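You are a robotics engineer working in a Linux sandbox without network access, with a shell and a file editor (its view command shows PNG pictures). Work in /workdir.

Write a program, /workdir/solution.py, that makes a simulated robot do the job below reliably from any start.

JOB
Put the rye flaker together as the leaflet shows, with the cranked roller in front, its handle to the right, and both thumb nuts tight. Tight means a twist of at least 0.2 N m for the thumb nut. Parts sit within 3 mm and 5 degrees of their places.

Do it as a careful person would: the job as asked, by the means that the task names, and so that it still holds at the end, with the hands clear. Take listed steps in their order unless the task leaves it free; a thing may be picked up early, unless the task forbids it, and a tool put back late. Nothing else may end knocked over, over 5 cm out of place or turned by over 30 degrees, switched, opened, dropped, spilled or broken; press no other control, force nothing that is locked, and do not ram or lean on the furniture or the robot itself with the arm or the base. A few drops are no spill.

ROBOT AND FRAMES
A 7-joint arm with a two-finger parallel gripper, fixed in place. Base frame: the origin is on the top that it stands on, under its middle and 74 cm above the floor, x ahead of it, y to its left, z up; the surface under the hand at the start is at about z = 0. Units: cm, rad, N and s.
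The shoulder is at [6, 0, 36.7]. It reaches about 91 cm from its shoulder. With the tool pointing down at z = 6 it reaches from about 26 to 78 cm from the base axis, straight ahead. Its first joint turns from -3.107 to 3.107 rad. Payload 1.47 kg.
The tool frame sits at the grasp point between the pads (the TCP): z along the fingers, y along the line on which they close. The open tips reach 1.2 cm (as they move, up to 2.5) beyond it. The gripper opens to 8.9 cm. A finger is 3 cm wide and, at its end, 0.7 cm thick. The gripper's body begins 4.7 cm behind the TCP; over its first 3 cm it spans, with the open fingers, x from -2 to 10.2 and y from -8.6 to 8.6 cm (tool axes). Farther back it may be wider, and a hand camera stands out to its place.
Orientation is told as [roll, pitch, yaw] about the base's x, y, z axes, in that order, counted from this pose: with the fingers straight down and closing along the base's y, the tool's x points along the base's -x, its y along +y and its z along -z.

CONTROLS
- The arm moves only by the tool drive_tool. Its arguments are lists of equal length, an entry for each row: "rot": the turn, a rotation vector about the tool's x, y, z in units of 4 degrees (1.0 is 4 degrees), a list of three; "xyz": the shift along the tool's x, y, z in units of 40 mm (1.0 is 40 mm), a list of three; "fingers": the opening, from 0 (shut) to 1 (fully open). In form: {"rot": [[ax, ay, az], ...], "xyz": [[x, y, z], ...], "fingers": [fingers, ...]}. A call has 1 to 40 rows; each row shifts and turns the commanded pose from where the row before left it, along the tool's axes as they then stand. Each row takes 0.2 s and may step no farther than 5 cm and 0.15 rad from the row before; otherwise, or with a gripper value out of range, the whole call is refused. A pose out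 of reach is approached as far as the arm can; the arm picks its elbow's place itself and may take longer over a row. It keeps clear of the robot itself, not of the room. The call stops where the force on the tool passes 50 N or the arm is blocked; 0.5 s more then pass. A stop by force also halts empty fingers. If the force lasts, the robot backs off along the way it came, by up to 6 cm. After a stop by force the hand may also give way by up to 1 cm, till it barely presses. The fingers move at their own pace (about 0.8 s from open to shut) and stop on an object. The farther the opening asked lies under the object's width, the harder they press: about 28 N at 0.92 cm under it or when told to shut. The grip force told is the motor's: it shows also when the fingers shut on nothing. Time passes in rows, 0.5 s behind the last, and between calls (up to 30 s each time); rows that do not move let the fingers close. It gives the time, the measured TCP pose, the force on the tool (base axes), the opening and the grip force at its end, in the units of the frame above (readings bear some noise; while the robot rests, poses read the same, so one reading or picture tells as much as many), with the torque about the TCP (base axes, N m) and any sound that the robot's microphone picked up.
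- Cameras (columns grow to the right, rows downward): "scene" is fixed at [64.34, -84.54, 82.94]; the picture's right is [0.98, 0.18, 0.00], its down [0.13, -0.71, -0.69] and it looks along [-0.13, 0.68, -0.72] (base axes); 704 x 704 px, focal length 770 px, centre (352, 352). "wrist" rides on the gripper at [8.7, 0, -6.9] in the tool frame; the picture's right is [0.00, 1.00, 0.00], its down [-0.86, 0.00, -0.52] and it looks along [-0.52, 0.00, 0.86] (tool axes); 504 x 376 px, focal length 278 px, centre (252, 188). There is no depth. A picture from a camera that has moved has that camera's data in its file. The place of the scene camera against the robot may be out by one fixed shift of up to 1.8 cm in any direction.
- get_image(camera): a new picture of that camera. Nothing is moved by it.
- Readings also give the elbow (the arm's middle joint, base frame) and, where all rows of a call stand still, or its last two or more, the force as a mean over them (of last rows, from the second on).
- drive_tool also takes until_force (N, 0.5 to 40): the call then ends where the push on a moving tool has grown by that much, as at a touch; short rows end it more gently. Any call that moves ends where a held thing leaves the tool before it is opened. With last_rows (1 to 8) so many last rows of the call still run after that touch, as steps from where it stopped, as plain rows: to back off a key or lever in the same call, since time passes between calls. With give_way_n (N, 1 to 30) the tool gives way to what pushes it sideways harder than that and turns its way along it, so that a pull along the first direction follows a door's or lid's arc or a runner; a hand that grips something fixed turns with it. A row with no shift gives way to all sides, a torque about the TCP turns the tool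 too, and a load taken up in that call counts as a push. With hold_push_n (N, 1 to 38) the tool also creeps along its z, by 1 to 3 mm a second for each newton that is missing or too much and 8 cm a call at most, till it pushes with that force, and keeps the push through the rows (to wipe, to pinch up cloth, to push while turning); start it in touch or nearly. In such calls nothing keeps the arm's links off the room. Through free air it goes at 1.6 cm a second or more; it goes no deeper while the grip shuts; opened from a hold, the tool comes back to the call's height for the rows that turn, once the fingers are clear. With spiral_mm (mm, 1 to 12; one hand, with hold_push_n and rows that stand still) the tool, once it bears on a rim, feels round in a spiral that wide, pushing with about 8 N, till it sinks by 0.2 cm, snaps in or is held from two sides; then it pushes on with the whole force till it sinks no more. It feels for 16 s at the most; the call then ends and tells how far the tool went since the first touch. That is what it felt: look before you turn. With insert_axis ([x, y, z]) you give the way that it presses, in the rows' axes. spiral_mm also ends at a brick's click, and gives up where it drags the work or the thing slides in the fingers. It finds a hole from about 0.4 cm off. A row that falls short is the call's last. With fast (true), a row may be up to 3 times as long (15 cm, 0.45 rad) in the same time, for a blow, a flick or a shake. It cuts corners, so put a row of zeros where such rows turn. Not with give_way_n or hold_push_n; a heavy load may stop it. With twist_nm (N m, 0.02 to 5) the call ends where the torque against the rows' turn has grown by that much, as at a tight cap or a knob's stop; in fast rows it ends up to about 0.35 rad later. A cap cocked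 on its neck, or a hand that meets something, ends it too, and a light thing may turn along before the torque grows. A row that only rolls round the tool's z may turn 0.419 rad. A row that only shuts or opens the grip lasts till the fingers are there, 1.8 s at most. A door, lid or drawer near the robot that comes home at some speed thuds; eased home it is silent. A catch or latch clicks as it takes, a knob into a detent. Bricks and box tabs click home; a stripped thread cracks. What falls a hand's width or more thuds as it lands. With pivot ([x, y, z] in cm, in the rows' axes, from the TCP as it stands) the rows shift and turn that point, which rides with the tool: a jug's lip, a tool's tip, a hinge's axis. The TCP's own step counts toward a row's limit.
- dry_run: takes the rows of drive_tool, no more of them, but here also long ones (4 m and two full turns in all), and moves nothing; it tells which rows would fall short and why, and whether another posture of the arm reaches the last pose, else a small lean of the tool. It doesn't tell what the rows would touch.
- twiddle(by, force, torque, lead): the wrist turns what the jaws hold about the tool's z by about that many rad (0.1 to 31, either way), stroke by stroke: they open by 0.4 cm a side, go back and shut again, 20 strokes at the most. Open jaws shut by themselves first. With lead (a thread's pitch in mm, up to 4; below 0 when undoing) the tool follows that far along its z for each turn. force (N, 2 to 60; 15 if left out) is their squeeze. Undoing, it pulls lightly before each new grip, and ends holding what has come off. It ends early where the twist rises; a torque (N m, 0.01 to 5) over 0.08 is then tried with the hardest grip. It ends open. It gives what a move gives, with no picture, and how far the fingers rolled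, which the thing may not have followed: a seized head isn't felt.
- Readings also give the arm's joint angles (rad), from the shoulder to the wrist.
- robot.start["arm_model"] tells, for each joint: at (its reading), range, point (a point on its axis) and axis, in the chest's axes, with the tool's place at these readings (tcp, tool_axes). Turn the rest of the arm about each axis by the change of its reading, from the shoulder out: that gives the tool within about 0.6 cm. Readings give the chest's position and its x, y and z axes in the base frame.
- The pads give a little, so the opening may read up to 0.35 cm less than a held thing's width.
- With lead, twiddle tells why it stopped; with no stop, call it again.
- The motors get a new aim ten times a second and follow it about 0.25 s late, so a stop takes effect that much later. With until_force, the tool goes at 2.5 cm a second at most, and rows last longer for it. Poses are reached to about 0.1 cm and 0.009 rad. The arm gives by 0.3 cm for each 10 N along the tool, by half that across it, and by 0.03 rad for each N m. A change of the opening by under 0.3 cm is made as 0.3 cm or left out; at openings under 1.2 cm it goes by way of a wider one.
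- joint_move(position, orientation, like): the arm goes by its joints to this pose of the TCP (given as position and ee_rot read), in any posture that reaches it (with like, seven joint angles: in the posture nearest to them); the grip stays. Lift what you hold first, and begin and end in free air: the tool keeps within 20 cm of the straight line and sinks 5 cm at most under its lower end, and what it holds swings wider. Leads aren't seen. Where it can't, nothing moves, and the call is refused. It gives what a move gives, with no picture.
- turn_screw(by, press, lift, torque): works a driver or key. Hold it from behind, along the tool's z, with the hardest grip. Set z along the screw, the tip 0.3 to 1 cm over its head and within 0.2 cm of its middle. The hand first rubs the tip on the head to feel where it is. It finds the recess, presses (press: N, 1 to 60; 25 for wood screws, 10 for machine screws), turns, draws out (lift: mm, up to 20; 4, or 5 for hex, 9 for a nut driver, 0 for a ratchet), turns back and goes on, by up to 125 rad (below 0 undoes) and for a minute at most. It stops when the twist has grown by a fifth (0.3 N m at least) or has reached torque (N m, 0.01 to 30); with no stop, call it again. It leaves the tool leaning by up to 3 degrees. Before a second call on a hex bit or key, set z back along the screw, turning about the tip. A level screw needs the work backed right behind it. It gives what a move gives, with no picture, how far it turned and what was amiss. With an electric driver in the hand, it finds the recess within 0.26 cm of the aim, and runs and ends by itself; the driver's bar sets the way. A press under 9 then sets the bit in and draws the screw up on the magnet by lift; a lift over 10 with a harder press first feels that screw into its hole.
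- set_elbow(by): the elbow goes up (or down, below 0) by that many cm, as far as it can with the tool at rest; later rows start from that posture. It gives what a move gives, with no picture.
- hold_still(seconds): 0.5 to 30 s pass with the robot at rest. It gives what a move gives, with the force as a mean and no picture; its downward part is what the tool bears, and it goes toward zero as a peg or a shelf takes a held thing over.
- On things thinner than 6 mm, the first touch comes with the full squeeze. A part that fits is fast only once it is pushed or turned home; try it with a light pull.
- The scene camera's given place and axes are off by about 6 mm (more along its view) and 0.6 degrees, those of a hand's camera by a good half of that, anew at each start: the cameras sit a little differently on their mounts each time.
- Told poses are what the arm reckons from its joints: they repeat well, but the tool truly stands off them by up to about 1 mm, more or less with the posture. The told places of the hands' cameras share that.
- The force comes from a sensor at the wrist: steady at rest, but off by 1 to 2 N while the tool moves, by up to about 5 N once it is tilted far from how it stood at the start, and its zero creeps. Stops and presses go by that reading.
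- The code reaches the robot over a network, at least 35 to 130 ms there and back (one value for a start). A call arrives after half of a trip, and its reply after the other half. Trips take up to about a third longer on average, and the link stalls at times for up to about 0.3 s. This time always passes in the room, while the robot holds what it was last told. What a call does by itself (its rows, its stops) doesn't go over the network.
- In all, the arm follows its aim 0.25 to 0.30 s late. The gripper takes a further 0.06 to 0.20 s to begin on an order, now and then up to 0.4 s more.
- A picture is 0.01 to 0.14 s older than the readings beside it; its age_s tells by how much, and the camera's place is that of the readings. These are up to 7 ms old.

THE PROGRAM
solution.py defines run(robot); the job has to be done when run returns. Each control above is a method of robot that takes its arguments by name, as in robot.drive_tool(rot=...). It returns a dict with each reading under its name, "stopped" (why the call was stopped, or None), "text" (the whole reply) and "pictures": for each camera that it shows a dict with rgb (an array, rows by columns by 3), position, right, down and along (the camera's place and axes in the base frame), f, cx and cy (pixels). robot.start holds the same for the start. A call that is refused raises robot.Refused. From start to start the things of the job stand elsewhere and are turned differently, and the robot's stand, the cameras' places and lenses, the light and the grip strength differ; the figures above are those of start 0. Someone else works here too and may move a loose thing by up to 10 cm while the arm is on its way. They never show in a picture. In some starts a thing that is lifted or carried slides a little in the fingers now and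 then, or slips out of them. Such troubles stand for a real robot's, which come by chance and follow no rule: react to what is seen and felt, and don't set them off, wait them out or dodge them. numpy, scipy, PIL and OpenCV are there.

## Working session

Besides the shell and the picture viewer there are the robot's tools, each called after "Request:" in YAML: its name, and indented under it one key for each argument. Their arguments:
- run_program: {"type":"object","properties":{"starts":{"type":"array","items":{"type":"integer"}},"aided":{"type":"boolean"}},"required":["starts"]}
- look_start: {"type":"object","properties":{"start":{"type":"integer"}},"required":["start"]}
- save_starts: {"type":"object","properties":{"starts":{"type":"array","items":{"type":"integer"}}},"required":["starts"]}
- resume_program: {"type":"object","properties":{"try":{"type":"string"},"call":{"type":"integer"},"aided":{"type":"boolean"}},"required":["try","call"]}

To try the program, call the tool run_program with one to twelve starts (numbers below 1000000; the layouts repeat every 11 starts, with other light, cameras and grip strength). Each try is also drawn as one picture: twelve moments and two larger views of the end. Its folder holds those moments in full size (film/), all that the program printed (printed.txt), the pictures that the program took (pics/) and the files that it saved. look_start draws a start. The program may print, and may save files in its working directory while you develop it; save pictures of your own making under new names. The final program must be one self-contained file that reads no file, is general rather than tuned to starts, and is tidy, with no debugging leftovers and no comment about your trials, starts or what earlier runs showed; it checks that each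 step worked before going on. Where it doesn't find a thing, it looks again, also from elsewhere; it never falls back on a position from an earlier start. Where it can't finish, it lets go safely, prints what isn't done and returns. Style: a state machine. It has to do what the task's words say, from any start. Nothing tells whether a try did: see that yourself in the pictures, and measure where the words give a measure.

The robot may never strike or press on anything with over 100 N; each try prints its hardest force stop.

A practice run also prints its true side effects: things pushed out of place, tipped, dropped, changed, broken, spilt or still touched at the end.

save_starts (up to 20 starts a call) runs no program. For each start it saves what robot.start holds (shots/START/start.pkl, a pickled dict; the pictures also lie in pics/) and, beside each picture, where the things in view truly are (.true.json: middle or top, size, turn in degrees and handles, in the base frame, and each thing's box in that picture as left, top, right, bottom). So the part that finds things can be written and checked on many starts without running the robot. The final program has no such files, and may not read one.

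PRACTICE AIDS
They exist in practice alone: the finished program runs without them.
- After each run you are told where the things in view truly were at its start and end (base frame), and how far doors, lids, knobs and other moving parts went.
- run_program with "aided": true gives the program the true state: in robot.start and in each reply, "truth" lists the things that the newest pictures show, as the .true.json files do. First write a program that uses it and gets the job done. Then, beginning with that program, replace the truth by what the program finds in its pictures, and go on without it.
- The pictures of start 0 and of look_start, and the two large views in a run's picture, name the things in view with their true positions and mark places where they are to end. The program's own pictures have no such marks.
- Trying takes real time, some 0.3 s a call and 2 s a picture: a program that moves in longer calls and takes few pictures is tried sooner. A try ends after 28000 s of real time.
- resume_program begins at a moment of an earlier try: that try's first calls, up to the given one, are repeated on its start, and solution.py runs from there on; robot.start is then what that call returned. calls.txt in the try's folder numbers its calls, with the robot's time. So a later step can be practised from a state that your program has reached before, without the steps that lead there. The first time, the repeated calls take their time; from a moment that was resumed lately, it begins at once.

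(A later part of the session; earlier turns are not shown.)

```bash
cd /workdir && cat src/e_arm.py src/f_world.py
```

```text
# ---------------------------------------------------------------- the arm

class Joints:
    """Forward and inverse kinematics from the arm's model."""

    def __init__(self, start):
        model, chest = start["arm_model"], np.array(start["chest position"])
        self.zero = np.array(model["at"])
        self.points = np.array(model["point"]) + chest
        self.axes = np.array(model["axis"]) / np.linalg.norm(model["axis"], axis=1, keepdims=True)
        self.tool = pose(model["tcp"] + chest, Rotation.from_matrix(np.array(model["tool_axes"]).T).as_matrix())
        self.shoulder = self.points[0]
        self.low, self.high = np.array(model["range"]).T + [[0.08], [-0.08]]
        self.low[1] = -0.6  # the elbow stays clear of the pole behind the arm
        self.low[3] = 0.75  # and is never quite stretched

    def forward(self, q):
        """The tool's pose, and a point and the direction of each joint's axis."""
        R, t, points, axes = np.eye(3), np.zeros(3), np.empty((7, 3)), np.empty((7, 3))
        for i in range(7):
            points[i], axes[i] = R @ self.points[i] + t, R @ self.axes[i]
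            R = R @ turned(self.axes[i] * (q[i] - self.zero[i]))
            t = points[i] - R @ self.points[i]
        return pose(t, R) @ self.tool, points, axes

    def bearing(self, at):
        return np.arctan2(at[1] - self.shoulder[1], at[0] - self.shoulder[0])

    def radius(self, at):
        return np.hypot(at[0] - self.shoulder[0], at[1] - self.shoulder[1])

    def solve(self, T, near=None):
        """Joint angles for a pose, with the elbow up and the wrist unwound; None if out of reach."""
        if np.linalg.norm(T[:3, 3] - 24.7 * T[:3, 2] - self.shoulder) > 72.0:
            return None
        if near is None:
            bearing = self.bearing(T[:3, 3])
            q = np.array([bearing, 0.4, 0, 2.0, 0, 0.7, wrap(bearing - yaw_of(T))])
        else:
            q = np.array(near, float)
        for step in range(60):
            now, points, axes = self.forward(q)
            miss = np.r_[T[:3, 3] - now[:3, 3], 25 * cv2.Rodrigues(T[:3, :3] @ now[:3, :3].T)[0].ravel()]
            if step >= 8 and np.linalg.norm(miss) < 0.01:
                break
            J = np.hstack([np.cross(axes, now[:3, 3] - points), 25 * axes]).T
            if near is None:
                q[6] = wrap(q[6])
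            beyond = q - np.clip(q, self.low + 0.08, self.high - 0.08)
            weight = (np.array([0, 0, 1, 0, 0.6, 0, 0]) + 60 * (beyond != 0)) * (step < 12)
            wish = np.where(beyond != 0, -beyond, -q)
            move = np.linalg.solve(J.T @ J + np.diag(weight + 0.3), J.T @ miss + weight * wish)
            q += move * min(1, 0.4 / (np.abs(move).max() + 1e-9))
        else:
            return None
        return q if np.all((q > self.low) & (q < self.high)) and abs(q[4]) < 2.0 else None

    def balls(self, q):
        """Centres of balls of 5.5 cm radius that cover the wrist and the forearm."""
        T, points, _ = self.forward(q)
        flange = placed(T, [(0, 0, -18.0), (0, 0, -22.0), (0, 0, -26.0)])
        return np.vstack([flange, np.linspace(points[5], points[3], 8)])


def between(A, B, share):
    turn = turn_vector(A[:3, :3].T @ B[:3, :3])
    return pose(A[:3, 3] + share * (B[:3, 3] - A[:3, 3]), A[:3, :3] @ turned(share * turn))


class Arm:
    """Drives the robot and keeps track of the pose that it was last told."""

    def __init__(self, robot):
        self.robot = robot
        self.joints = Joints(robot.start)
        self.reading = robot.start
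        self.aim = self.tool
        self.opening = FULL_OPEN

    @property
    def tool(self):
        turn = Rotation.from_euler("xyz", self.reading["ee_rot"]).as_matrix()
        return pose(self.reading["position"], turn) @ FINGERS_DOWN

    @property
    def q(self):
        return np.array(self.reading["joint angles"])

    @property
    def width(self):
        return self.reading["width"]

    @property
    def force(self):
        return np.array(self.reading["ft_force"])

    @property
    def let_go(self):
        """Whether the last call ended because a held thing left the fingers."""
        return "left" in (self.reading["stopped"] or "")

    def rows(self, poses):
        rot, xyz, last = [], [], self.aim
        for T in poses:
            step = inverse(last) @ T
            rot.append((np.degrees(turn_vector(step[:3, :3])) / 4).tolist())
            xyz.append((step[:3, 3] / 4).tolist())
            last = T
        return {"rot": rot, "xyz": xyz, "fingers": [self.opening / FULL_OPEN] * len(rot)}

    def drive(self, poses, **options):
        """Run through these poses, a row each. False if the call was stopped."""
        for first in range(0, len(poses), 40):
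            part, start = poses[first:first + 40], self.aim
            self.reading = self.robot.drive_tool(**self.rows(part), **options)
            self.aim = part[-1]
            if self.reading["stopped"]:
                self.aim = self.stopped_at(start, part[-1]) if "row's line" in self.reading["stopped"] else self.tool
                return False
        return True

    def stopped_at(self, start, end):
        way = end[:3, 3] - start[:3, 3]
        return between(start, end, way @ (self.tool[:3, 3] - start[:3, 3]) / max(way @ way, 1e-9))

    def line(self, T, speed=16.0, settle=0):
        """Go straight to a pose, starting and ending softly. False if it was not reached."""
        far, angle = gap(self.aim, T)
        count = int(np.ceil(PI / 2 * max(far / (0.2 * speed), angle / min(0.14, 0.01 * speed), 0.1)))
        shares = (1 - np.cos(np.arange(1, count + 1) * PI / count)) / 2
        if not self.drive([between(self.aim, T, s) for s in shares] + [T] * settle):
            return False
        if gap(self.tool, T)[0] > 0.7:
            self.aim = self.tool
            return False
        return True

    def feel(self, T, force, speed=2.5):
        """Go straight toward a pose till the push has grown by this force. True on a touch."""
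        count = int(np.ceil(max(gap(self.aim, T)[0] / (0.2 * speed), 1)))
        return not self.drive([between(self.aim, T, (k + 1) / count) for k in range(count)], until_force=force)

    def swing(self, T, q, halvings=3):
        """Go by the joints, in shorter pieces if the robot refuses. False if it does not get there."""
        angles = Rotation.from_matrix((T @ FINGERS_DOWN)[:3, :3]).as_euler("xyz")
        try:
            self.reading = self.robot.joint_move(position=T[:3, 3].tolist(), orientation=angles.tolist(),
                                                 like=q.tolist())
        except self.robot.Refused:
            half = (self.q + q) / 2
            pieces = ((self.joints.forward(half)[0], half), (T, q))
            return halvings > 0 and all(self.swing(*piece, halvings - 1) for piece in pieces)
        there = not self.reading["stopped"] and gap(self.tool, T)[0] < 0.7
        self.aim = T if there else self.tool
        return there

    def unwind(self):
        """Turn the wrist to the middle of its range and bring the elbow up; the TCP stays in its place."""
        q = self.q * (1, 1, 1, 1, 1, 1, 0)
        self.swing(self.joints.forward(q)[0], q)
        with contextlib.suppress(self.robot.Refused):
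            self.reading = self.robot.set_elbow(by=20.0)
        self.aim = self.tool

    def grip(self, opening):
        self.opening = float(np.clip(opening, 0, FULL_OPEN))
        self.drive([self.aim])

    def rest(self, rows=3):
        """Stand still; gives the mean force."""
        self.drive([self.aim] * rows)
        return self.force

    def roll(self, angle, **options):
        """Turn the tool about its z. False if the call was stopped."""
        count = int(abs(angle) / 0.14) + 1
        return self.drive([self.aim @ spin(2, angle * (k + 1) / count) for k in range(count)], **options)

    def run_down(self):
        """Turn a nut some turns down its thread, stroke by stroke."""
        self.reading = self.robot.twiddle(by=22.0, force=20.0, torque=MOST_TWIST, lead=NUT_PITCH)
        self.aim, self.opening = self.tool, self.width

    def stroke(self, at, opening):
        """Grip a nut anew with the TCP at this place and turn it on. True if it bears a tight twist."""
        self.roll(-1.5 - self.q[6])
        self.line(tool_pose(at, yaw_of(self.aim @ FINGERS_DOWN)))
        self.grip(0.0)
        self.rest(2)
        self.roll(3.0, twist_nm=TIGHT)
        tight = "torque" in (self.reading["stopped"] or "")
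        if tight:
            self.roll(0.4, twist_nm=MOST_TWIST)
        self.grip(opening)
        self.rest(1)
        return tight


# ---------------------------------------------------------------- what stands where

MAP = 160  # how far the map of the table reaches from the base


class Thing:
    def __init__(self, kind, T, carrier=None):
        self.kind, self.shape, self.T = kind, SHAPES[kind], T
        self.carrier = carrier  # the rest, holder or frame that it sits in
        self.fallen = False  # it may lie in any way
        self.propped = False  # it lies on or against something

    @property
    def at(self):
        return self.T[:3, 3]

    @property
    def middle(self):
        return placed(self.T, self.shape.middle)


class World:
    """The things, the table and the walls, as far as they are known."""

    def __init__(self, joints):
        self.joints = joints
        self.things = []
        self.seated = {}  # the part in each finished step's seat
        self.unknown = 28.0  # things that have not been recognised may stand this high
        self.table = np.zeros((0, 2))
        self.table_gaps = None
        self.rim = self.walls = np.zeros((0, 3))

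    def all(self, kind):
        return [thing for thing in self.things if thing.kind == kind]

    def one(self, kind):
        return next(iter(self.all(kind)), None)

    def loose(self, kind):
        return [thing for thing in self.all(kind) if thing not in self.seated.values()]

    def missing(self):
        wanted = collections.Counter(step.kind for step in STEPS)
        return list((wanted - collections.Counter(thing.kind for thing in self.things)).elements())

    def forget(self, thing):
        self.things = [other for other in self.things if thing not in (other, other.carrier)]

    def riders(self, carrier):
        return [thing for thing in self.things if thing.carrier is carrier]

    def free_slots(self, carrier):
        """The poses in which the rest or the holder could take a part."""
        slots = [carrier.T @ pose(slot) for slot in CARRIED[carrier.kind][1]]
        slots = [T for T in slots if all(gap(T, rider.T)[0] > 2 for rider in self.riders(carrier))]
        return [T @ spin(2, angle) for T in slots for angle in (0, PI)]

    def shapes(self, but=()):
        return [(thing.shape, thing.T) for thing in self.things if thing not in but]

    def move(self, thing, T):
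        for rider in self.riders(thing):
            rider.T = T @ inverse(thing.T) @ rider.T
        thing.T = T

    def add_table(self, view):
        """Widen the known table. Till the leaflet tells where its front is, all its edges count as walls."""
        self.table = np.unique(np.round(np.vstack([self.table, view.table_points()]) * 2) / 2, axis=0)
        self.rim = self.walls = ConvexHull(self.table).equations
        unseen = np.ones((2 * MAP + 1, 2 * MAP + 1), np.uint8)
        x, y = np.clip(np.round(self.table).astype(int) + MAP, 0, 2 * MAP).T
        unseen[y, x] = 0
        self.table_gaps = cv2.distanceTransform(unseen, cv2.DIST_L2, 3)
        if self.one("leaflet"):
            self.square_walls()

    def square_walls(self):
        along, back = self.one("leaflet").T[:2, :2].T
        self.walls = np.array([(*n, -np.max(self.table @ n)) for n in (along, -along, back)])

    def inside_rim(self, points):
        return -np.max(np.asarray(points)[..., :2] @ self.rim[:, :2].T + self.rim[:, 2], axis=-1)

    def cells(self, centre=None, radius=95.0):
        """Places on the table, a centimetre apart."""
        centre = self.joints.shoulder if centre is None else centre
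        steps = np.arange(-radius, radius + 1)
        cells = np.array(np.meshgrid(steps, steps, [0.0])).reshape(3, -1).T
        cells = cells[np.linalg.norm(cells, axis=1) <= radius] + (centre[0], centre[1], 0)
        return cells[self.inside_rim(cells) > 0]

    def covered(self, points):
        """How far each point is from the nearest place where the table's top was seen."""
        return pick(self.table_gaps, points[..., :2] + MAP)

    def hides(self, eye, point, but):
        return any(shape.crossing(placed(inverse(T), eye), placed(inverse(T), [point]), 0.3)[0] < 1
                   for shape, T in self.shapes(but) + [(STAND, np.eye(4))])

    def room(self, shape, T, but=(), most=3.0):
        """The least room round a placed shape, the table left aside."""
        corners = placed(T, shape.corners)
        least = min(most, -np.max(corners[:, :2] @ self.walls[:, :2].T + self.walls[:, 2]) - 1.5)
        for other, U in self.shapes(but) + [(STAND, np.eye(4))]:
            least = apart(shape, T, other, U, least) if least > -1 else least
        return least

    def hand_room(self, T, width, but=(), most=3.0):
        """The least room round the hand; its body is counted with a margin."""
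        fingers = finger_shape(width)
        return min(self.room(fingers, T, but, most), placed(T, fingers.corners)[:, 2].min(),
                   self.room(BODY, T, but, most + 0.5) - 0.5, placed(T, BODY.corners)[:, 2].min() - 0.5)

    def arm_room(self, q, but=()):
        balls = self.joints.balls(q)
        least = min(balls[:, 2].min(), -np.max(balls[:4, :2] @ self.walls[:, :2].T + self.walls[:, 2]) - 1.5)
        for other, U in self.shapes(but):
            least = other.nearest(placed(inverse(U), balls), least)
        return least - 6.0
```

```bash
cd /workdir && cat src/g_plan.py
```

```text
# ---------------------------------------------------------------- planning grips and ways

APPROACH = 7.0  # the hand stops this far back from a grip to look
LIFT = 2.2  # a part is clear of its slot when lifted by this much
OVER_ALL = 31.0  # nothing on the table stands this high
SNUG = 0.12  # the least room that the fingers need
NARROW = 1.0  # in a tight spot they open by only this much more than a part's width
DEEP = 1.3  # and reach up to this far past the point that they pinch
STRADDLE = 2.8  # the opening that has the catcher's knob between the fingers
TURNED_DROP = 0.6  # a part that was turned over may be let go this high over the table
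PITCHES = np.radians([0, 10, -10, 20, -20, 30, -30, 38, -38, 45, -45, 52, 60])
MOVES = [move for move in itertools.product((0, -1, 1), (0, -1, 1), (1, 0)) if any(move)]


class Grip:
    """A way to hold a thing: `hold` is the thing's pose in the tool's axes, `lie` how it is to be set down."""

    def __init__(self, hold, pinch, pitch, lie, turning):
        self.hold, self.width, self.lie = hold, pinch.width, lie
        self.drop = TURNED_DROP * turning
        self.cost = pinch.cost + 3.0 * abs(pitch)
        self.opening = min(self.width + 2.0, FULL_OPEN)
        self.loose = min(max(self.width + 0.9, 1.3), FULL_OPEN)
        self.place = None  # where it was planned to set the thing down
        self.topples = False  # the thing will not stay in that lie

    def tool(self, T):
        """The tool's pose when the thing has the pose T."""
        return T @ inverse(self.hold)


def grips(kind, T, lie, pitches=PITCHES, dearest=np.inf):
    """The ways to grip a thing at the pose T that is to be set down in this lie, the best liked first."""
    found, up = [], T[:3, :3] @ lie[2, :3]
    turning = up[2] < 0.85
    for pinch, side, pitch in itertools.product([p for p in PINCHES[kind] if p.cost < dearest], SIDES, pitches):
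        closing = side * T[:3, :3] @ roll_of(kind, T)[:3, :3].T @ pinch.closing
        if abs(closing[2]) > 0.5 or abs(closing @ up) > 0.05:
            continue
        tool = closing_along(closing, pitch)
        across, _, ahead = tool[:3, :3].T
        tip = placed(T, pinch.point) + pinch.past * ahead
        floor = (pinch.low + lie[2, 3] if lie[2, 2] > 0.9 else 0.15) - TURNED_DROP * turning
        tip += up * max(0, floor + 1.55 * abs(across @ up) - placed(lie @ inverse(T), tip)[2])
        tip[2] = max(tip[2], 0.15 + 1.55 * abs(across[2]) + (pinch.width / 2 + 1.8) * abs(closing[2]))
        if ahead @ up < -0.45:
            tool = shifted(tool, tip - tip_reach(pinch.width) * ahead)
            found.append(Grip(inverse(tool) @ T, pinch, np.arccos(min(-ahead[2], -ahead @ up, 1)), lie, turning))
    return sorted(found, key=lambda grip: grip.cost)


def closing_along(closing, pitch, at=(0, 0, 0)):
    """A tool pose with the fingers closing along this line."""
    return tool_pose(at, np.arctan2(-closing[0], closing[1]), pitch, np.arcsin(closing[2]))


def backed(T, by):
    """The tool drawn back along its fingers."""
    return T @ pose((0, 0, -by))


def dense(poses, step=1.5):
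    """The poses and others between them."""
    found = [poses[0]]
    for A, B in zip(poses, poses[1:]):
        count = int(np.ceil(max(gap(A, B)[0] / step, 1e-3)))
        found += [between(A, B, (k + 1) / count) for k in range(count)]
    return found


class Planner:
    def __init__(self, world):
        self.world, self.joints = world, world.joints
        self.barred = []  # tool poses that the robot would not go to
        self.snags = []  # tool poses at which something went wrong

    def posture(self, T, but=(), near=None):
        """Joint angles for a tool pose with the arm clear, or None."""
        if any(far < 2.0 and angle < 0.1 for far, angle in (gap(T, U) for U in self.barred)):
            return None
        q = self.joints.solve(T, near)
        return q if q is not None and self.world.arm_room(q, but) > 0.5 else None

    def followed(self, tools, but=()):
        """The arm's posture at the first of these tool poses, if it can go on through the rest."""
        first = q = self.posture(tools[0], but)
        for T in tools[1:]:
            q = None if q is None else self.posture(T, but, q)
        return None if q is None else first

    # ------------------------------------------------------------ taking and putting

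    def pick_cost(self, thing, T, grip, but=()):
        """What it costs to take a thing from the pose T with this grip; inf if it can't be done."""
        tool, skip = grip.tool(T), (thing, *but)
        tools = [backed(tool, APPROACH), tool, shifted(tool, LIFT * UP)]
        q = self.followed(tools, skip)
        if q is None or apart(finger_shape(grip.width + 0.6), tool, thing.shape, T, 1.0) < SNUG:
            return np.inf
        least = min(self.world.hand_room(U, grip.width, skip, 0.6) for U in tools[1:])
        for U in dense(tools[:2], 2.5):
            least = min(least, self.world.hand_room(U, grip.opening, skip, 0.6))
            if min(least, *(apart(s, U, thing.shape, T, 1.0) for s in (finger_shape(grip.opening), BODY))) < SNUG:
                return np.inf
        cramped = 1.5 * (0.6 - least) + 0.2 * (2.5 - self.world.room(BODY, tool, skip, 2.5))
        hidden = sum(self.world.hides(placed(U, HAND_CAMERA[:3, 3]), placed(T, thing.shape.middle), skip)
                     for U in tools[:2])
        failed = sum(far < APPROACH + 1 and angle < 0.25 for far, angle in (gap(tool, U) for U in self.snags))
        return cramped + 0.7 * hidden + failed + max(0.0, 1.1 - q[3]) + max(0.0, abs(q[6]) - 2.6)

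    def put_cost(self, thing, path, grip, carrier=None, but=()):
        """What it costs to lead a held thing along the path and let it go; inf if it can't be done."""
        world, skip, end = self.world, (thing, *but), grip.tool(path[-1])
        inside = (*skip, carrier, *world.riders(carrier)) if carrier else skip
        least = world.hand_room(end, grip.loose, skip, 0.5)
        for T in path[:0:-1] + dense(path, 2.5):
            least = min(least, world.hand_room(grip.tool(T), grip.width, skip, 0.5))
            if least < SNUG or world.room(thing.shape, T, inside, 0.5) < 0.4:
                return np.inf
        away = [end, shifted(end, APPROACH * UP)]
        q = self.followed([grip.tool(T) for T in path] + away[1:], skip)
        if q is None or min(world.hand_room(U, grip.loose, skip, 0.5) for U in dense(away, 2.5)) < SNUG:
            return np.inf
        return max(0.0, 0.5 - least) + max(0.0, abs(q[6]) - 2.5)

    def ways_in(self, thing, step, but=()):
        """The ways by which a part may go to its seat: a cost, and poses in the frame's axes."""
        seat, ways = pose(step.seat), []
        if step.kind == "catcher":
            stops = [stop for stop in (-5.0, -6.0, -7.7) if self.shove(stop, (thing, *but), 0.45)]
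            for start, stop in itertools.product((-11.9, -9.5, -7.7, -6.0, -5.0), stops):
                moves = ((0, start, 13.5), (0, start, 0.1), (0, stop, 0.1))
                if start <= stop:
                    ways.append((0.4 * (start + 11.9) - 0.3 * (stop + 5.0), [shifted(seat, by) for by in moves]))
        else:
            lift = STUD_TOP + 1.5 - step.seat[2] + (2.0 if "roller" in step.kind else 0.0)
            for k in range(TURNS[step.kind]):
                end = seat @ spin(2, 2 * PI * k / TURNS[step.kind]) @ roll_of(thing.kind, thing.T)
                ways.append((0.0, [shifted(end, lift * UP), end]))
        return sorted(ways, key=lambda way: way[0])

    def way_in(self, thing, ways, grip, but=()):
        """The cheapest of these ways with this grip: its cost and its poses."""
        frame, best = self.world.one("frame"), (np.inf, None)
        for extra, path in ways:
            if extra + 0.4 < best[0]:
                cost = extra + self.put_cost(thing, [frame.T @ T for T in path], grip, frame, but)
                best = min(best, (cost, path), key=lambda way: way[0])
        return best

    def seating(self, thing, step, but=()):
        """The best few grips with which the part can go into its seat, with their costs."""
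        pitches = PITCHES[np.abs(PITCHES) < {"nut": 0.01, "catcher": 0.6}.get(step.kind, 0.4)]
        lie = resting(thing.kind, roll_of(thing.kind, thing.T))
        ways, found = self.ways_in(thing, step, but), []
        for grip in grips(thing.kind, shifted(lie, 10 * UP), lie, pitches, dearest=1):
            if len(found) < 16:
                cost = grip.cost + self.way_in(thing, ways, grip, but)[0]
                found += [(cost, grip)] if np.isfinite(cost) else []
        return sorted(found, key=lambda choice: choice[0])

    def direct(self, thing, T, seating):
        """The best of the seating grips with which a thing can be taken from the pose T, or None."""
        best = (np.inf, None)
        for cost, grip in seating:
            if cost < best[0] and T[2, :3] @ grip.lie[2, :3] > 0.85:
                best = min(best, (cost + self.pick_cost(thing, T, grip), grip), key=lambda choice: choice[0])
        return best[1]

    def free_spots(self, thing):
        """Places in easy reach with room all round, the roomiest first."""
        world = self.world
        cells = world.cells(radius=60.0)[::7]
        cells = cells[np.linalg.norm(cells[:, :2] - self.joints.shoulder[:2], axis=1) > 34]
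        ring = circle(np.zeros(3), UP, thing.shape.radius + 2, 12)[0]
        bare = (world.covered(cells[:, None] + ring).max(1) < 3) & (world.covered(cells) < 2)
        room = (world.inside_rim(cells) - 5) * bare
        for shape, T in world.shapes([thing]):
            nearest = placed(T, np.clip(placed(inverse(T), cells), shape.low, shape.high))
            room = np.minimum(room, np.linalg.norm((nearest - cells)[:, :2], axis=1))
        for T in self.snags:
            room = np.minimum(room, np.linalg.norm((T[:3, 3] - cells)[:, :2], axis=1))
        merit = np.minimum(room, thing.shape.radius + 7) - 0.03 * np.linalg.norm(cells - thing.at, axis=1)
        for _ in range(4):
            best = merit.argmax()
            yield cells[best]
            merit[np.linalg.norm(cells - cells[best], axis=1) < 8] = -np.inf

    def places(self, thing, T, grip):
        """Poses in which a thing taken from T might be set down, each with the rest or holder that would take it."""
        slotted = grip.lie[:3, :3] if CARRIER.get(thing.kind) == "rest" else np.eye(3)
        if thing.kind in CARRIER and slotted[2] @ grip.lie[2, :3] > 0.9 and not grip.topples:
            for carrier in self.world.all(CARRIER[thing.kind]):
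                yield from ((slot @ pose(turn=slotted), carrier) for slot in self.world.free_slots(carrier))
            if all(lie[2, :3] @ grip.lie[2, :3] < 0.95 for lie in lies(thing.kind)):
                return
        heading = yaw_of(grip.tool(T)) - self.joints.bearing(T[:3, 3]) - yaw_of(grip.tool(grip.lie))
        for spot, turn in itertools.product(self.free_spots(thing), (0, 0.8, -0.8, 1.6, -1.6, 2.4, -2.4, PI)):
            yield upright(spot[0], spot[1], self.joints.bearing(spot) + heading + turn) @ grip.lie, None

    def parking(self, thing, T, grip, seating):
        """A place to which this grip can bring a thing from T, and from which it can go on to its seat; or None."""
        for place, carrier in self.places(thing, T, grip):
            path = [shifted(place, 5 * UP), shifted(place, grip.drop * UP * (carrier is None))]
            if np.isfinite(self.put_cost(thing, path, grip, carrier)):
                if not seating or grip.topples or self.direct(thing, place, seating[:6]):
                    return place, carrier
                if self.fetch(thing, place, seating, as_it_lies=False):
                    return place, carrier
        return None

    def fetch(self, thing, T, seating=(), as_it_lies=True):
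        """The best grip that takes a thing from T to a better place, or turns it more upright; or None."""
        ways = better_lies(thing.kind, T)
        for lie in ways if as_it_lies else ways[:-1]:
            choices = [(grip.cost + self.pick_cost(thing, T, grip), grip) for grip in grips(thing.kind, T, lie)]
            for cost, grip in sorted(choices, key=lambda choice: choice[0])[:8]:
                grip.place = np.isfinite(cost) and self.parking(thing, T, grip, seating)
                if grip.place:
                    return grip
        return None

    def deepest(self, thing, tool, width):
        """How far the tool must be drawn back till the fingers have room round a thing; inf if that is too far."""
        back = 0.0
        for _ in range(4):
            T = backed(tool, back)
            room = apart(finger_shape(width + 0.6), T, thing.shape, thing.T, 0.2)
            for opening in (width + NARROW, width):
                room = min(room, self.world.hand_room(T, opening, [thing], 0.2)) if room > back - DEEP else room
            if room >= SNUG:
                return back
            back += SNUG + 0.03 - room
            if back > DEEP:
                break
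        return np.inf

    def odd_grips(self, thing):
        """Tool poses and pinches of any sort, tried at random, that have room round a thing; the best first."""
        rng, T, found = np.random.default_rng(len(self.snags)), thing.T, []
        pinches = [pinch for pinch in odd_pinches(thing.kind) if abs(T[2, :3] @ pinch.closing) < 0.88]
        for k in rng.integers(len(pinches), size=2500):
            pinch, aside = pinches[k], rng.choice((-1.0, -0.5, 0.0, 0.0, 0.5, 1.0))
            closing = rng.choice(SIDES) * T[:3, :3] @ pinch.closing
            tool = closing_along(closing, rng.choice(PITCHES), placed(T, pinch.point))
            tool = tool @ pose((aside, 0, DEEP - tip_reach(pinch.width)))
            if len(found) < 150 and tool[2, 2] < -0.45 and (back := self.deepest(thing, tool, pinch.width)) < DEEP:
                lever = np.linalg.norm(pinch.point - thing.shape.filling.mean(0))
                cost = lever + 1.5 * back + abs(aside) + 3 * np.arccos(min(-tool[2, 2], 1))
                found.append((backed(tool, back), pinch._replace(cost=cost)))
        return sorted(found, key=lambda way: way[1].cost)

    def salvage(self, thing):
        """A grip that gets a thing out of a tight spot, if only to let it topple on a free place; or None."""
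        hanging = resting(thing.kind, pose(turn=thing.T[:3, :3]))
        for tool, pinch in self.odd_grips(thing):
            for lie in better_lies(thing.kind, thing.T) + [hanging]:
                grip = Grip(inverse(tool) @ thing.T, pinch, 0.0, lie, True)
                grip.opening, grip.topples = min(grip.width + NARROW, FULL_OPEN), lie is hanging
                if not np.isfinite(self.pick_cost(thing, thing.T, grip)):
                    break
                grip.place = grip.tool(lie)[2, 2] < -0.45 and self.parking(thing, thing.T, grip, ())
                if grip.place:
                    return grip
        return None

    def moves(self, step):
        """What might be taken next, the best first: a thing, a grip or None, and whether it is only set down."""
        frame = self.world.one("frame")
        yield from ((thing, self.fetch(thing, thing.T), True) for thing in self.shut_in_by(step))
        parts = sorted(self.world.loose(step.kind), key=lambda thing: (
            thing.carrier is not frame, not thing.fallen, abs(self.joints.radius(thing.at) - 45)))
        first = parts[:1] if parts[0].fallen else parts
        seating = self.seating(parts[0], step, parts[1:] if parts[0].carrier is frame else ())
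        if seating:
            yield from ((thing, self.direct(thing, thing.T, seating), False) for thing in first)
            yield from ((thing, self.fetch(thing, thing.T, seating), True) for thing in first)
            others = self.in_the_way(parts[0].at, lambda away: self.can_take(parts[0], away))
        else:
            others = self.in_the_way(placed(frame.T, (0, -6, 0)), lambda away: self.seating(parts[0], step, away))
        yield from ((other, self.fetch(other, other.T), True) for other in others)
        yield from ((thing, self.salvage(thing), True) for thing in (first if seating else others))
        yield from ((thing, self.direct(thing, thing.T, seating), False) for thing in parts[len(first):])

    def move_for(self, step):
        return next((move for move in self.moves(step) if move[1]), None)

    def can_take(self, thing, but=()):
        return any(np.isfinite(self.pick_cost(thing, thing.T, grip, but))
                   for lie in better_lies(thing.kind, thing.T) for grip in grips(thing.kind, thing.T, lie))

    def in_the_way(self, at, works):
        """The fewest loose parts round a place without which something works."""
        loose = [thing for thing in self.world.things if thing.kind in PINCHES and not thing.carrier]
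        away = sorted(loose, key=lambda thing: np.linalg.norm(thing.middle - at))[:6]
        if not works(away):
            return []
        for thing in away[::-1]:
            fewer = [other for other in away if other is not thing]
            away = fewer if works(fewer) else away
        return away

    def shut_in_by(self, step):
        """The parts that could no longer be taken once this step is done."""
        world, frame = self.world, self.world.one("frame")
        near = [thing for thing in world.things if thing.kind in PINCHES and not thing.carrier
                and thing.kind != step.kind and np.linalg.norm(thing.at - frame.at) < 20]
        world.things.append(Thing(step.kind, frame.T @ pose(step.seat), frame))
        shut_in = [thing for thing in near if not self.can_take(thing)]
        world.things.pop()
        return shut_in

    def shove(self, out, but, margin):
        """An opening and tool poses that push the catcher home from this far out; or None.

        A finger is on each side of its knob, or else the back of the shut fingers is on the knob's end.
        """
        frame = self.world.one("frame")

        def astride(y, side, lean):
            tool = tool_pose((0, 0, 0), side * PI / 2, -side * lean)
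            corner = placed(tool, (-side * 1.55, 0, tip_reach(STRADDLE)))
            return frame.T @ shifted(tool, (0, y - 5.5, 2.6 + 3.1 * np.sin(lean)) - corner)

        def end_on(y, yaw):
            return frame.T @ tool_pose((0, y - 8.2, 2.9 + tip_reach(0.0)), yaw)

        ways = [(STRADDLE, astride(out - 0.6, side, first), astride(0.3, side, last))
                for last, first, side in itertools.product((0.33, 0.45, 0.55), (0.33, 0.15, 0.0), SIDES)]
        for opening, start, end in ways + [(0.0, end_on(out - 1.0, yaw), end_on(0.3, yaw)) for yaw in (0, PI)]:
            tools = [shifted(start, 6 * UP), start, end, backed(end, APPROACH + 2)]
            if self.followed(tools, but) is not None and self.world.hand_room(start, opening, but) > margin:
                if all(self.world.hand_room(T, opening, but, 0.5) > 0.2 for T in dense(tools)):
                    return opening, tools
        return None

    # ------------------------------------------------------------ ways through the air

    def room_at(self, T, q, width, load):
        """The least room round the arm, the hand and its load (a thing and its grip, or None)."""
        but = load[:1] if load else ()
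        least = min(self.world.hand_room(T, width, but), self.world.arm_room(q, but))
        if load:
            least = min(least, self.world.room(load[0].shape, T @ load[1].hold, but), self.lowest(T, width, load))
        return least

    @staticmethod
    def lowest(T, width, load):
        shapes = [(finger_shape(width), T), (BODY, T)] + ([(load[0].shape, T @ load[1].hold)] if load else [])
        return min(placed(U, shape.corners)[:, 2].min() for shape, U in shapes)

    def is_free(self, T, q, width, load):
        return self.lowest(T, width, load) > self.world.unknown and self.room_at(T, q, width, load) > 2.0

    def viewpoints(self, target, distance, turns=(0, 0.8, -0.8, 1.6, -1.6, 2.4, -2.4),
                   pitches=(0.45, 0.25, 0.65, 0.05, 0.85, 1.0)):
        """Free tool poses from which the camera has the target before it."""
        for turn, pitch in itertools.product(turns, pitches):
            T = tool_pose((0, 0, 0), self.joints.bearing(target) + PI + turn, pitch)
            T = shifted(T, target - placed(T @ HAND_CAMERA, (0, -0.1 * distance, distance)))
            q = self.posture(T)
            if q is not None and self.is_free(T, q, FULL_OPEN, None):
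                yield T

    def lifts(self, T, q, width, load):
        """Ways up from this pose into free air, searched in small steps: cost, corners and last posture."""
        here, top = min(self.room_at(T, q, width, load), 1.5), OVER_ALL - self.lowest(T, width, load)
        moves = MOVES[:1] + [tuple(np.round(-T[:3, 2], 2))] + MOVES[1:]
        queue, tried, found = [(0.0, 0.0, [(0, 0, 0)], (0, 0, 0), q)], set(), {}
        while queue and len(tried) < 400:
            _, cost, corners, last, near = heapq.heappop(queue)
            cell = tuple(round(2 * x) for x in corners[-1])
            if cell in tried:
                continue
            tried.add(cell)
            U, height = shifted(T, corners[-1]), corners[-1][2]
            near = self.joints.solve(U, near) if any(cell) else q
            room = -np.inf if near is None else self.room_at(U, near, width, load)
            if room < min(here, 0.6) - 0.15:
                continue
            cost += 3 * max(0.0, here - room)
            if room > 2.0 and self.lowest(U, width, load) > self.world.unknown:
                found.setdefault(round(height), (cost, [shifted(T, corner) for corner in corners], near))
                if height >= top:
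                    break
            stride = 2 if room > 1.5 else 1
            for move in moves if room > 0.6 else moves[:2]:
                total = cost + stride * np.linalg.norm(move) + (move != last) * (0.5 if move == MOVES[0] else 1.5)
                to = tuple(a + stride * b for a, b in zip(corners[-1], move))
                way = (corners[:-1] if move == last else corners) + [to]
                heapq.heappush(queue, (total - 1.8 * min(to[2], top) - 3 * min(room, 2.0), total, way, move, near))
        return list(found.values())

    def sweep_is_clear(self, start, end, width, load):
        count = int(np.abs((end - start) * (2.5, 2, 1, 1.5, 1, 1, 0.5)).max() / 0.1) + 2
        postures = np.linspace(start, end, count)
        return all(self.is_free(self.joints.forward(q)[0], q, width, load)
                   for q in postures[np.argsort(np.abs(np.arange(count) - count / 2))])

    def route(self, T, q, goal, width, load):
        """A way from the pose T to the goal: the corners and the top posture of a way up from each."""
        q_goal = self.joints.solve(goal)
        if q_goal is None:
            return None
        pairs = itertools.product(self.lifts(T, q, width, load), self.lifts(goal, q_goal, width, load))
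        for (_, up, q_start), (_, down, q_end) in sorted(pairs, key=lambda pair: pair[0][0] + pair[1][0]):
            if self.sweep_is_clear(q_start, q_end, width, load):
                return up, q_start, down, q_end
        return None
```

```bash
cd /workdir && cat src/h_hand.py src/i_eyes.py
```

```text
# ---------------------------------------------------------------- moving with and without a part

class Trouble(Exception):
    """A step has gone wrong."""


class Hand:
    """The arm's moves round the known things, and the part that it holds."""

    def __init__(self, robot):
        self.robot, self.arm = robot, Arm(robot)
        self.world = World(self.arm.joints)
        self.planner = Planner(self.world)
        self.mount = np.eye(4)  # how the camera sits, against how it is told to
        self.load = None  # the held thing and its grip
        self.looks = None  # its shape, with the edges that showed when it was gripped
        self.gripped = 0.0  # the opening at which the fingers stopped on it
        self.unloaded = np.zeros(3)  # the force that is read while it touches nothing
        self.lost = None  # where a thing went missing

    def lose(self, thing, where):
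        self.world.forget(thing)
        self.lost = where * (1, 1, 0)

    def check_load(self):
        shut_on = self.gripped > 0.3 and self.arm.width < self.gripped - min(0.6, 0.6 * self.gripped)
        if self.load and (self.arm.let_go or shut_on):
            thing, self.load = self.load[0], None
            self.lose(thing, self.arm.tool[:3, 3])
            raise Trouble(f"the {thing.kind} has left the fingers")

    def line(self, T, **options):
        there = max(gap(self.arm.aim, T)) < 1e-3 or self.arm.line(T, **options)
        self.check_load()
        if not there:
            raise Trouble("a straight move fell short")

    def feel(self, T, force, speed):
        touched = self.arm.feel(T, force, speed)
        self.check_load()
        return touched

    def travel(self, goal, detour=True):
        """Go to a pose over all that stands between."""
        arm, joints = self.arm, self.arm.joints
        route = self.planner.route(arm.aim, arm.q, goal, arm.width, self.load)
        if route is None and detour:
            bearing = (joints.bearing(goal[:3, 3]) + joints.bearing(arm.aim[:3, 3])) / 2
            self.travel(tool_pose(joints.shoulder + placed(spin(2, bearing), (44, 0, 0)), bearing + PI), False)
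            return self.travel(goal, False)
        if route is None:
            self.planner.barred.append(goal)
            raise Trouble("no free way")
        up, q_start, down, q_end = route
        for T in up:
            self.line(T)
        pieces = int(np.abs((q_end - q_start) * (1, 1, 1, 1, 0.7, 1, 0.2)).max() / 1.2) + 1
        for k, q in enumerate(np.linspace(q_start, q_end, pieces + 1)[1:], 1):
            there = arm.swing(down[-1] if k == pieces else joints.forward(q)[0], q)
            self.check_load()
            if not there:
                self.planner.barred.append(goal)
                raise Trouble("the arm would not swing there")
        for T in down[-2::-1]:
            self.line(T, settle=int(T is down[0]))

    def look(self):
        arm = self.arm
        view = View(self.robot.get_image(camera="wrist")["pictures"]["wrist"], self.mount)
        arm.aim = view.told @ inverse(HAND_CAMERA)
        view.blockers = [(finger_shape(arm.width), arm.aim), (STAND, np.eye(4))]
        if self.load:
            self.load[0].T = arm.aim @ self.load[1].hold
        return view

    def look_at(self, target, distance, **options):
        """A list with a picture of the target, or an empty one if the camera can't get there."""
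        self.arm.grip(FULL_OPEN)
        for T in itertools.islice(self.planner.viewpoints(target, distance, **options), 3):
            try:
                self.travel(T, detour=False)
            except Trouble:
                continue
            return [self.look()]
        return []

    def close_on(self, thing, grip):
        """Shut the fingers on the thing between them."""
        arm, planned = self.arm, grip.tool(thing.T)
        arm.grip(grip.width - 1.2)
        arm.rest(2)
        empty = arm.width < 0.1 and grip.width > 0.3
        if empty or not -0.5 < arm.width - grip.width < 0.3:
            raise Trouble(f"the fingers missed the {thing.kind}")
        view = self.look()
        off = inverse(planned) @ arm.aim
        grip.hold = pose(-off[:3, 3] * (1, 0, 1)) @ spin(1, -turn_vector(off[:3, :3])[1]) @ grip.hold
        T, others = arm.aim @ grip.hold, self.world.shapes([thing])
        shown, whole = (len(visible_edges(thing.shape, T, view, hiding)[0]) for hiding in (others, ()))
        self.looks = thing.shape
        if shown > 0.6 * whole:
            if fit(thing.shape, T, [view], others, 0.3, IN_HAND, arm.aim)[1] < 0.3:
                raise Trouble(f"the {thing.kind} is not in the fingers as it should be")
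            self.looks = traced(thing.shape, T, view, others)
        self.load, self.gripped, thing.carrier = (thing, grip), arm.width, None

    def let_go(self, T, carrier):
        """Leave the held part at this pose and rise."""
        self.check_load()
        (thing, grip), self.load = self.load, None
        thing.T, thing.carrier, thing.propped = T, carrier, False
        self.arm.grip(grip.loose)
        self.arm.rest(1)
        self.line(shifted(self.arm.aim, APPROACH * UP), speed=10.0, settle=1)

    def follow_slide(self, view):
        """Correct the grip if the part has slid between the fingers. True if it has."""
        (thing, grip), tool = self.load, self.arm.aim
        held = tool @ grip.hold
        sagged, sag = best_of(fit(self.looks, shifted(held, -far * UP), [view], (), 0.2, SAGGED)
                              for far in (0.1, 0.4, 0.7, 1.0))
        fits = [(held, agreement(self.looks, held, [view]) + 0.16), (sagged, sag + 0.08)]
        if self.looks is not thing.shape and len(self.looks.points) > 200:
            fits += [fit(self.looks, T, [view], (), far, SLIPPED, tool) for T in (held, sagged) for far in (0.3, 1.0)]
        thing.T, score = best_of(fits)
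        if score < 0.4:
            raise Trouble(f"the {thing.kind} is not in the fingers as it should be")
        grip.hold = inverse(tool) @ thing.T
        return thing.T is not held

    def bring(self, T, **options):
        """Move the held part straight to a pose."""
        self.line(self.load[1].tool(T), **options)

    def left_to(self, T, way):
        """How far the held part still has to go along this way."""
        return (self.load[1].tool(T)[:3, 3] - self.arm.tool[:3, 3]) @ way

    def lead(self, T, within, way=-UP, beyond=0.6):
        """Lead the held part along a way till it rests at T, or `within` that much of it.

        Where it catches, the hand gives way to the sideways push; where it meets a flat, it tries beside.
        """
        arm, first, before = self.arm, self.arm.aim[:3, 3], np.inf
        beside = (circle(np.zeros(3), way, radius, 6)[0][k] for radius in (0.2, 0.35, 0.5) for k in (0, 3, 1, 4, 2, 5))
        for _ in range(18):
            self.feel(shifted(arm.aim, (self.left_to(T, way) + beyond) * way), 4.0, 2.0)
            left, touch = self.left_to(T, way), arm.aim
            if left < 0.15 or before - 0.05 < left < within:
                return
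            arm.drive([shifted(touch, 0.15 * way)] * 3)
            push, before = arm.force - self.unloaded, left
            against = -push @ way
            aside = push + against * way
            if np.linalg.norm(aside) > 0.5 + 0.1 * against:
                step = aside * min(0.03 + 0.04 / np.linalg.norm(aside), 0.14 / np.linalg.norm(aside))
                arm.drive([shifted(touch, step)])
            elif against > 2.5 and left > within:
                step = first + next(beside) - touch[:3, 3]
                arm.drive([shifted(touch, -0.2 * way), shifted(touch, step - (step @ way + 0.2) * way)])
        raise Trouble(f"the {self.load[0].kind} stops {self.left_to(T, way):.1f} cm short of its place")


# ---------------------------------------------------------------- finding and measuring

# Rings of pictures round the arm: radius, spacing and offset. The later ones fill the gaps of the first.
SCANS = (((30, 0.7, 0.0), (66, 0.42, 0.0)), ((48, 0.6, 0.3), (80, 0.35, 0.2)), ((20, 0.8, 0.4), (58, 0.4, 0.1)))
SLANTS = (0.1, 0.3, 0.5, 0.7, 0.9)  # pitches of the hand for a look from the side
SEARCH_ORDER = ("plate", "catcher", "hopper", "cranked roller", "plain roller", "bearing", "panel", "keeper", "nut")


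def closest_turn(kind, T, like):
    """Of the poses in which the thing looks as at T, the one nearest to another."""
    count = 360 if kind == "nut" and abs(T[2, 2]) > 0.9 else min(TURNS[kind], 2)
    return min((T @ spin(2, 2 * PI * k / count) for k in range(count)), key=lambda U: gap(U, like)[1])


class Eyes:
    """Keeps the world up to date from the hand camera's pictures."""

    def __init__(self, hand):
        self.hand, self.world = hand, hand.world
        self.views = []  # the pictures taken since something was last moved
        self.scans = itertools.cycle(SCANS)

    def scan(self):
        """Take pictures of the whole table from high up."""
        hand, world = self.hand, self.world
        targets = [tuple(placed(spin(2, a), (radius, 0, 0)) + world.joints.shoulder * (1, 1, 0))
                   for radius, spacing, first in next(self.scans) for a in np.arange(first - 2.8, 2.8, spacing)]
        while on_table := [target for target in targets if world.inside_rim(target) > 2]:
            target = min(on_table, key=lambda at: np.linalg.norm(at - hand.arm.tool[:3, 3]))
            targets.remove(target)
            for view in hand.look_at(np.array(target), 46.0):
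                self.views.append(view)
                world.add_table(view)

    def look_round(self, at, distance, turns):
        for turn in turns:
            self.views += self.hand.look_at(at, distance, turns=(turn, turn - 0.5, turn + 0.5), pitches=SLANTS)

    def spot_leaflet(self):
        """Its foot covers a wide patch of the table, whose top shows before it and to both sides."""
        world, tried = self.world, []
        under = [(x, y, 0) for x in np.linspace(-18, 18, 9) for y in (3, 7, 11)]
        beside = [(x, -2, 0) for x in np.linspace(-20, 20, 11)] + [(s * 23, y, 0) for s in SIDES for y in (0, 4, 8)]
        cells = world.cells()
        cells = cells[(np.abs(world.covered(cells) - 1) < 0.8) & (np.linalg.norm(cells, axis=1) > 25)]
        for yaw in np.arange(0, 2 * PI, 0.07):
            hidden, shown = (np.mean(world.covered(cells[:, None] + placed(spin(2, yaw), points)) > 1.5, axis=1)
                             for points in (under, beside))
            merit = hidden * (1 - shown)
            tried += [(merit[k], yaw, *cells[k, :2]) for k in np.argsort(merit)[-3:]]
        search, fits = Search("leaflet", self.views), []
        for _, yaw, x, y in sorted(tried, reverse=True):
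            T = upright(x, y, yaw)
            if len(fits) < 8 and all(gap(T, U)[0] > 3 or gap(T, U)[1] > 0.15 for U, _ in fits):
                fits.append(search.settle(search.settle(T, 4.0)[0], 1.0))
        T, score = best_of(fits)
        if score > LIKELY:
            world.things.append(Thing("leaflet", T))
            world.square_walls()

    def calibrate(self, frame, views):
        """Fit the camera's mount to pictures of the frame from all sides. False if they don't agree."""
        mount = self.hand.mount
        for start in sorted(itertools.product((0, -0.6, 0.6), repeat=3), key=np.linalg.norm):
            mount[:], T = pose(start), frame.T
            for slack in (0.9, 0.6, 0.3):
                T, score = fit(frame.shape, T, views, slack=slack, calibrate=True)
            if score > 0.7:
                frame.T = T
                return True
        mount[:] = np.eye(4)
        return False

    def search(self, kind, cells, ways, views, but=()):
        return Search(kind, views, self.world.shapes(but)).among(cells, ways)

    def spot(self, kind, cells):
        """Add an upright thing to the world if the pictures show one; a doubtful one is seen from closer."""
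        T, score = self.search(kind, cells, [np.eye(4)], self.views)
        if DOUBTFUL < score < 0.68:
            middle = placed(T, SHAPES[kind].middle)
            self.look_round(middle, 30.0, (-0.9, 0.9))
            T, score = self.search(kind, self.world.cells(middle, 4.0), [np.eye(4)], self.views)
        if score > LIKELY:
            self.world.things.append(Thing(kind, T))
        return score > LIKELY

    def spot_fallen(self, kind, cells):
        """The same for a part that may lie in any way, on the table or on other things."""
        world, shape, tried = self.world, SHAPES[kind], []
        T, score = self.search(kind, cells, lies(kind), self.views)
        on_table = [placed(T, shape.middle)] if score > DOUBTFUL else []
        for at in itertools.chain(on_table, Hunt(kind, self.views, world.things).places(cells)):
            if all(np.linalg.norm(at - other) > shape.radius for other in tried):
                tried.append(at)
                self.look_round(at, 30.0, (-0.9, 0.9))
                if thing := self.make_out(kind, at):
                    world.things.append(thing)
                    return True
        return False

    def make_out(self, kind, at):
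        """The fallen part that the nearest pictures show at this place, or None."""
        views = sorted(self.views, key=lambda view: np.linalg.norm(view.eye - at) + 99 * ~view.sees(at[None])[0])[:5]
        shape, others = SHAPES[kind], self.world.shapes()
        flat, score = self.search(kind, self.world.cells(at, 4.0), lies(kind), views)
        free, merit = Hunt(kind, views, self.world.things).near(at)
        rival = max(evidence(shape, flat, views, others), 0) if score > LIKELY else 0
        propped = merit > LIKELY and evidence(shape, free, views, others) > 1.2 * rival + 20
        if not propped and score < LIKELY:
            return None
        thing = Thing(kind, free if propped else flat)
        thing.fallen, thing.propped = True, propped
        return thing

    def spot_riders(self, carrier):
        """Which of its parts a carrier holds in which slot."""
        world = self.world
        search = Search(carrier.kind, self.views, world.shapes([carrier]))
        T, score = search.likeliest([search.settle(carrier.T, 1.0), search.near(carrier.at, np.eye(4))])
        if score > LIKELY:
            world.move(carrier, closest_turn(carrier.kind, T, carrier.T))
        for kind in CARRIED[carrier.kind][0]:
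            others, shifts = world.shapes(), (0, -1, 1, -2, 2, -3, 3) if kind == "panel" else (0,)
            slots = [slot @ pose((x, 0, 0)) for slot in world.free_slots(carrier) for x in shifts]
            slots = [T for T in slots if kind in world.missing() and marked(kind, T, self.views, others)]
            if slots:
                T, score = best_of(fit_in_slot(SHAPES[kind], T, self.views, others) for T in slots)
                if score > 0.35 and coloured(kind, T, self.views, others) > 0.4:
                    world.things.append(Thing(kind, T, carrier))

    def spot_parts(self, cells, fallen):
        """Find the missing parts; `fallen` names the kinds that may lie in any way."""
        world = self.world
        for kind, (kinds, _) in CARRIED.items():
            if set(kinds) & set(world.missing()) and (world.one(kind) or self.spot(kind, cells)):
                self.spot_riders(world.one(kind))
        for kind in SEARCH_ORDER:
            if kind in fallen or kind not in CARRIER:
                while kind in world.missing() and (self.spot_fallen if kind in fallen else self.spot)(kind, cells):
                    pass

    def measure(self, thing, view):
        """Bring a thing's pose up to date; False if it is not there."""
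        world = self.world
        if thing.carrier:
            if not self.measure(thing.carrier, view):
                return False
            thing.T, score = fit_in_slot(thing.shape, thing.T, [view], world.shapes([thing]))
            return score > 0.4 and coloured(thing.kind, thing.T, [view], world.shapes([thing])) > 0.3
        if thing.propped:
            thing.T, _ = fit(thing.shape, thing.T, [view], world.shapes([thing]), 0.4, IN_SEAT, pose(thing.middle))
            return likeness(thing.kind, thing.T, [view], world.shapes([thing])) > DOUBTFUL
        if thing.kind == "frame" and self.measure_frame(view):
            return True
        search = Search(thing.kind, [view], world.shapes([thing]))
        ways = lies(thing.kind) if thing.fallen else [np.eye(4)]
        middle = thing.middle * (1, 1, 0)
        T, score = search.likeliest([search.settle(thing.T, 0.5)] + [search.near(middle, lie) for lie in ways])
        if score < SURE:
            T, score = best_of([(T, score), self.search(thing.kind, world.cells(middle, 13.0), ways, [view], [thing])])
        if score > LIKELY:
            world.move(thing, closest_turn(thing.kind, T, thing.T))
        return score > LIKELY

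    def measure_frame(self, view):
        """Refine the frame's pose if the picture shows enough of it; False if it is not there."""
        frame = self.world.one("frame")
        others = self.world.shapes([frame])
        shown = len(visible_edges(frame.shape, frame.T, view, others)[0])
        T, score = fit(frame.shape, frame.T, [view], others, 0.35)
        if shown < 250:
            return shown < 60 or score > 0.3
        if score > 0.45:
            self.world.move(frame, T)
        return score > 0.45

    def still_there(self, thing, view):
        T, score = fit(thing.shape, thing.T, [view], self.world.shapes([thing]), 0.4, IN_SEAT)
        return score > 0.35 and gap(T, thing.T)[0] < 0.5

    def notice_changes(self, view, but):
        """Follow the other things that have been moved out of this picture's places. True if there are any."""
        world, changed = self.world, False
        for thing in [thing for thing in world.things if thing not in but and not thing.carrier]:
            if view.sees(thing.middle[None])[0] and thing.kind != "leaflet":
                search = Search(thing.kind, [view], world.shapes([thing, *world.riders(thing)]))
                if search.has_gone(thing.T) and not self.still_there(thing, view):
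                    changed = True
                    if not self.measure(thing, view) and thing.kind != "frame":
                        self.hand.lose(thing, thing.middle)
        return changed

    def in_seat(self, thing, step, views):
        """Whether a part sits in its seat; if not, it gets the pose in which it is seen, or is lost."""
        frame, others = self.world.one("frame"), self.world.shapes([thing])
        out = -frame.T[:3, 1] if step.kind == "catcher" else UP
        seat = closest_turn(thing.kind, frame.T @ pose(step.seat), thing.T)
        fits = [fit(thing.shape, shifted(seat, far * out), views, others, 0.3, IN_SEAT) for far in (0, 0.6, 1.2, 2, 3)]
        T, score = best_of([(fits[0][0], fits[0][1] + 0.08)] + fits[1:])
        far, angle = gap(T, seat)
        if score < 0.4:
            self.hand.lose(thing, seat[:3, 3])
            return False
        swings = thing.kind in ("cranked roller", "plain roller", "nut")
        seated = far < 0.35 and (angle < 0.07 or swings)
        thing.T = seat if seated else T
        return seated
```

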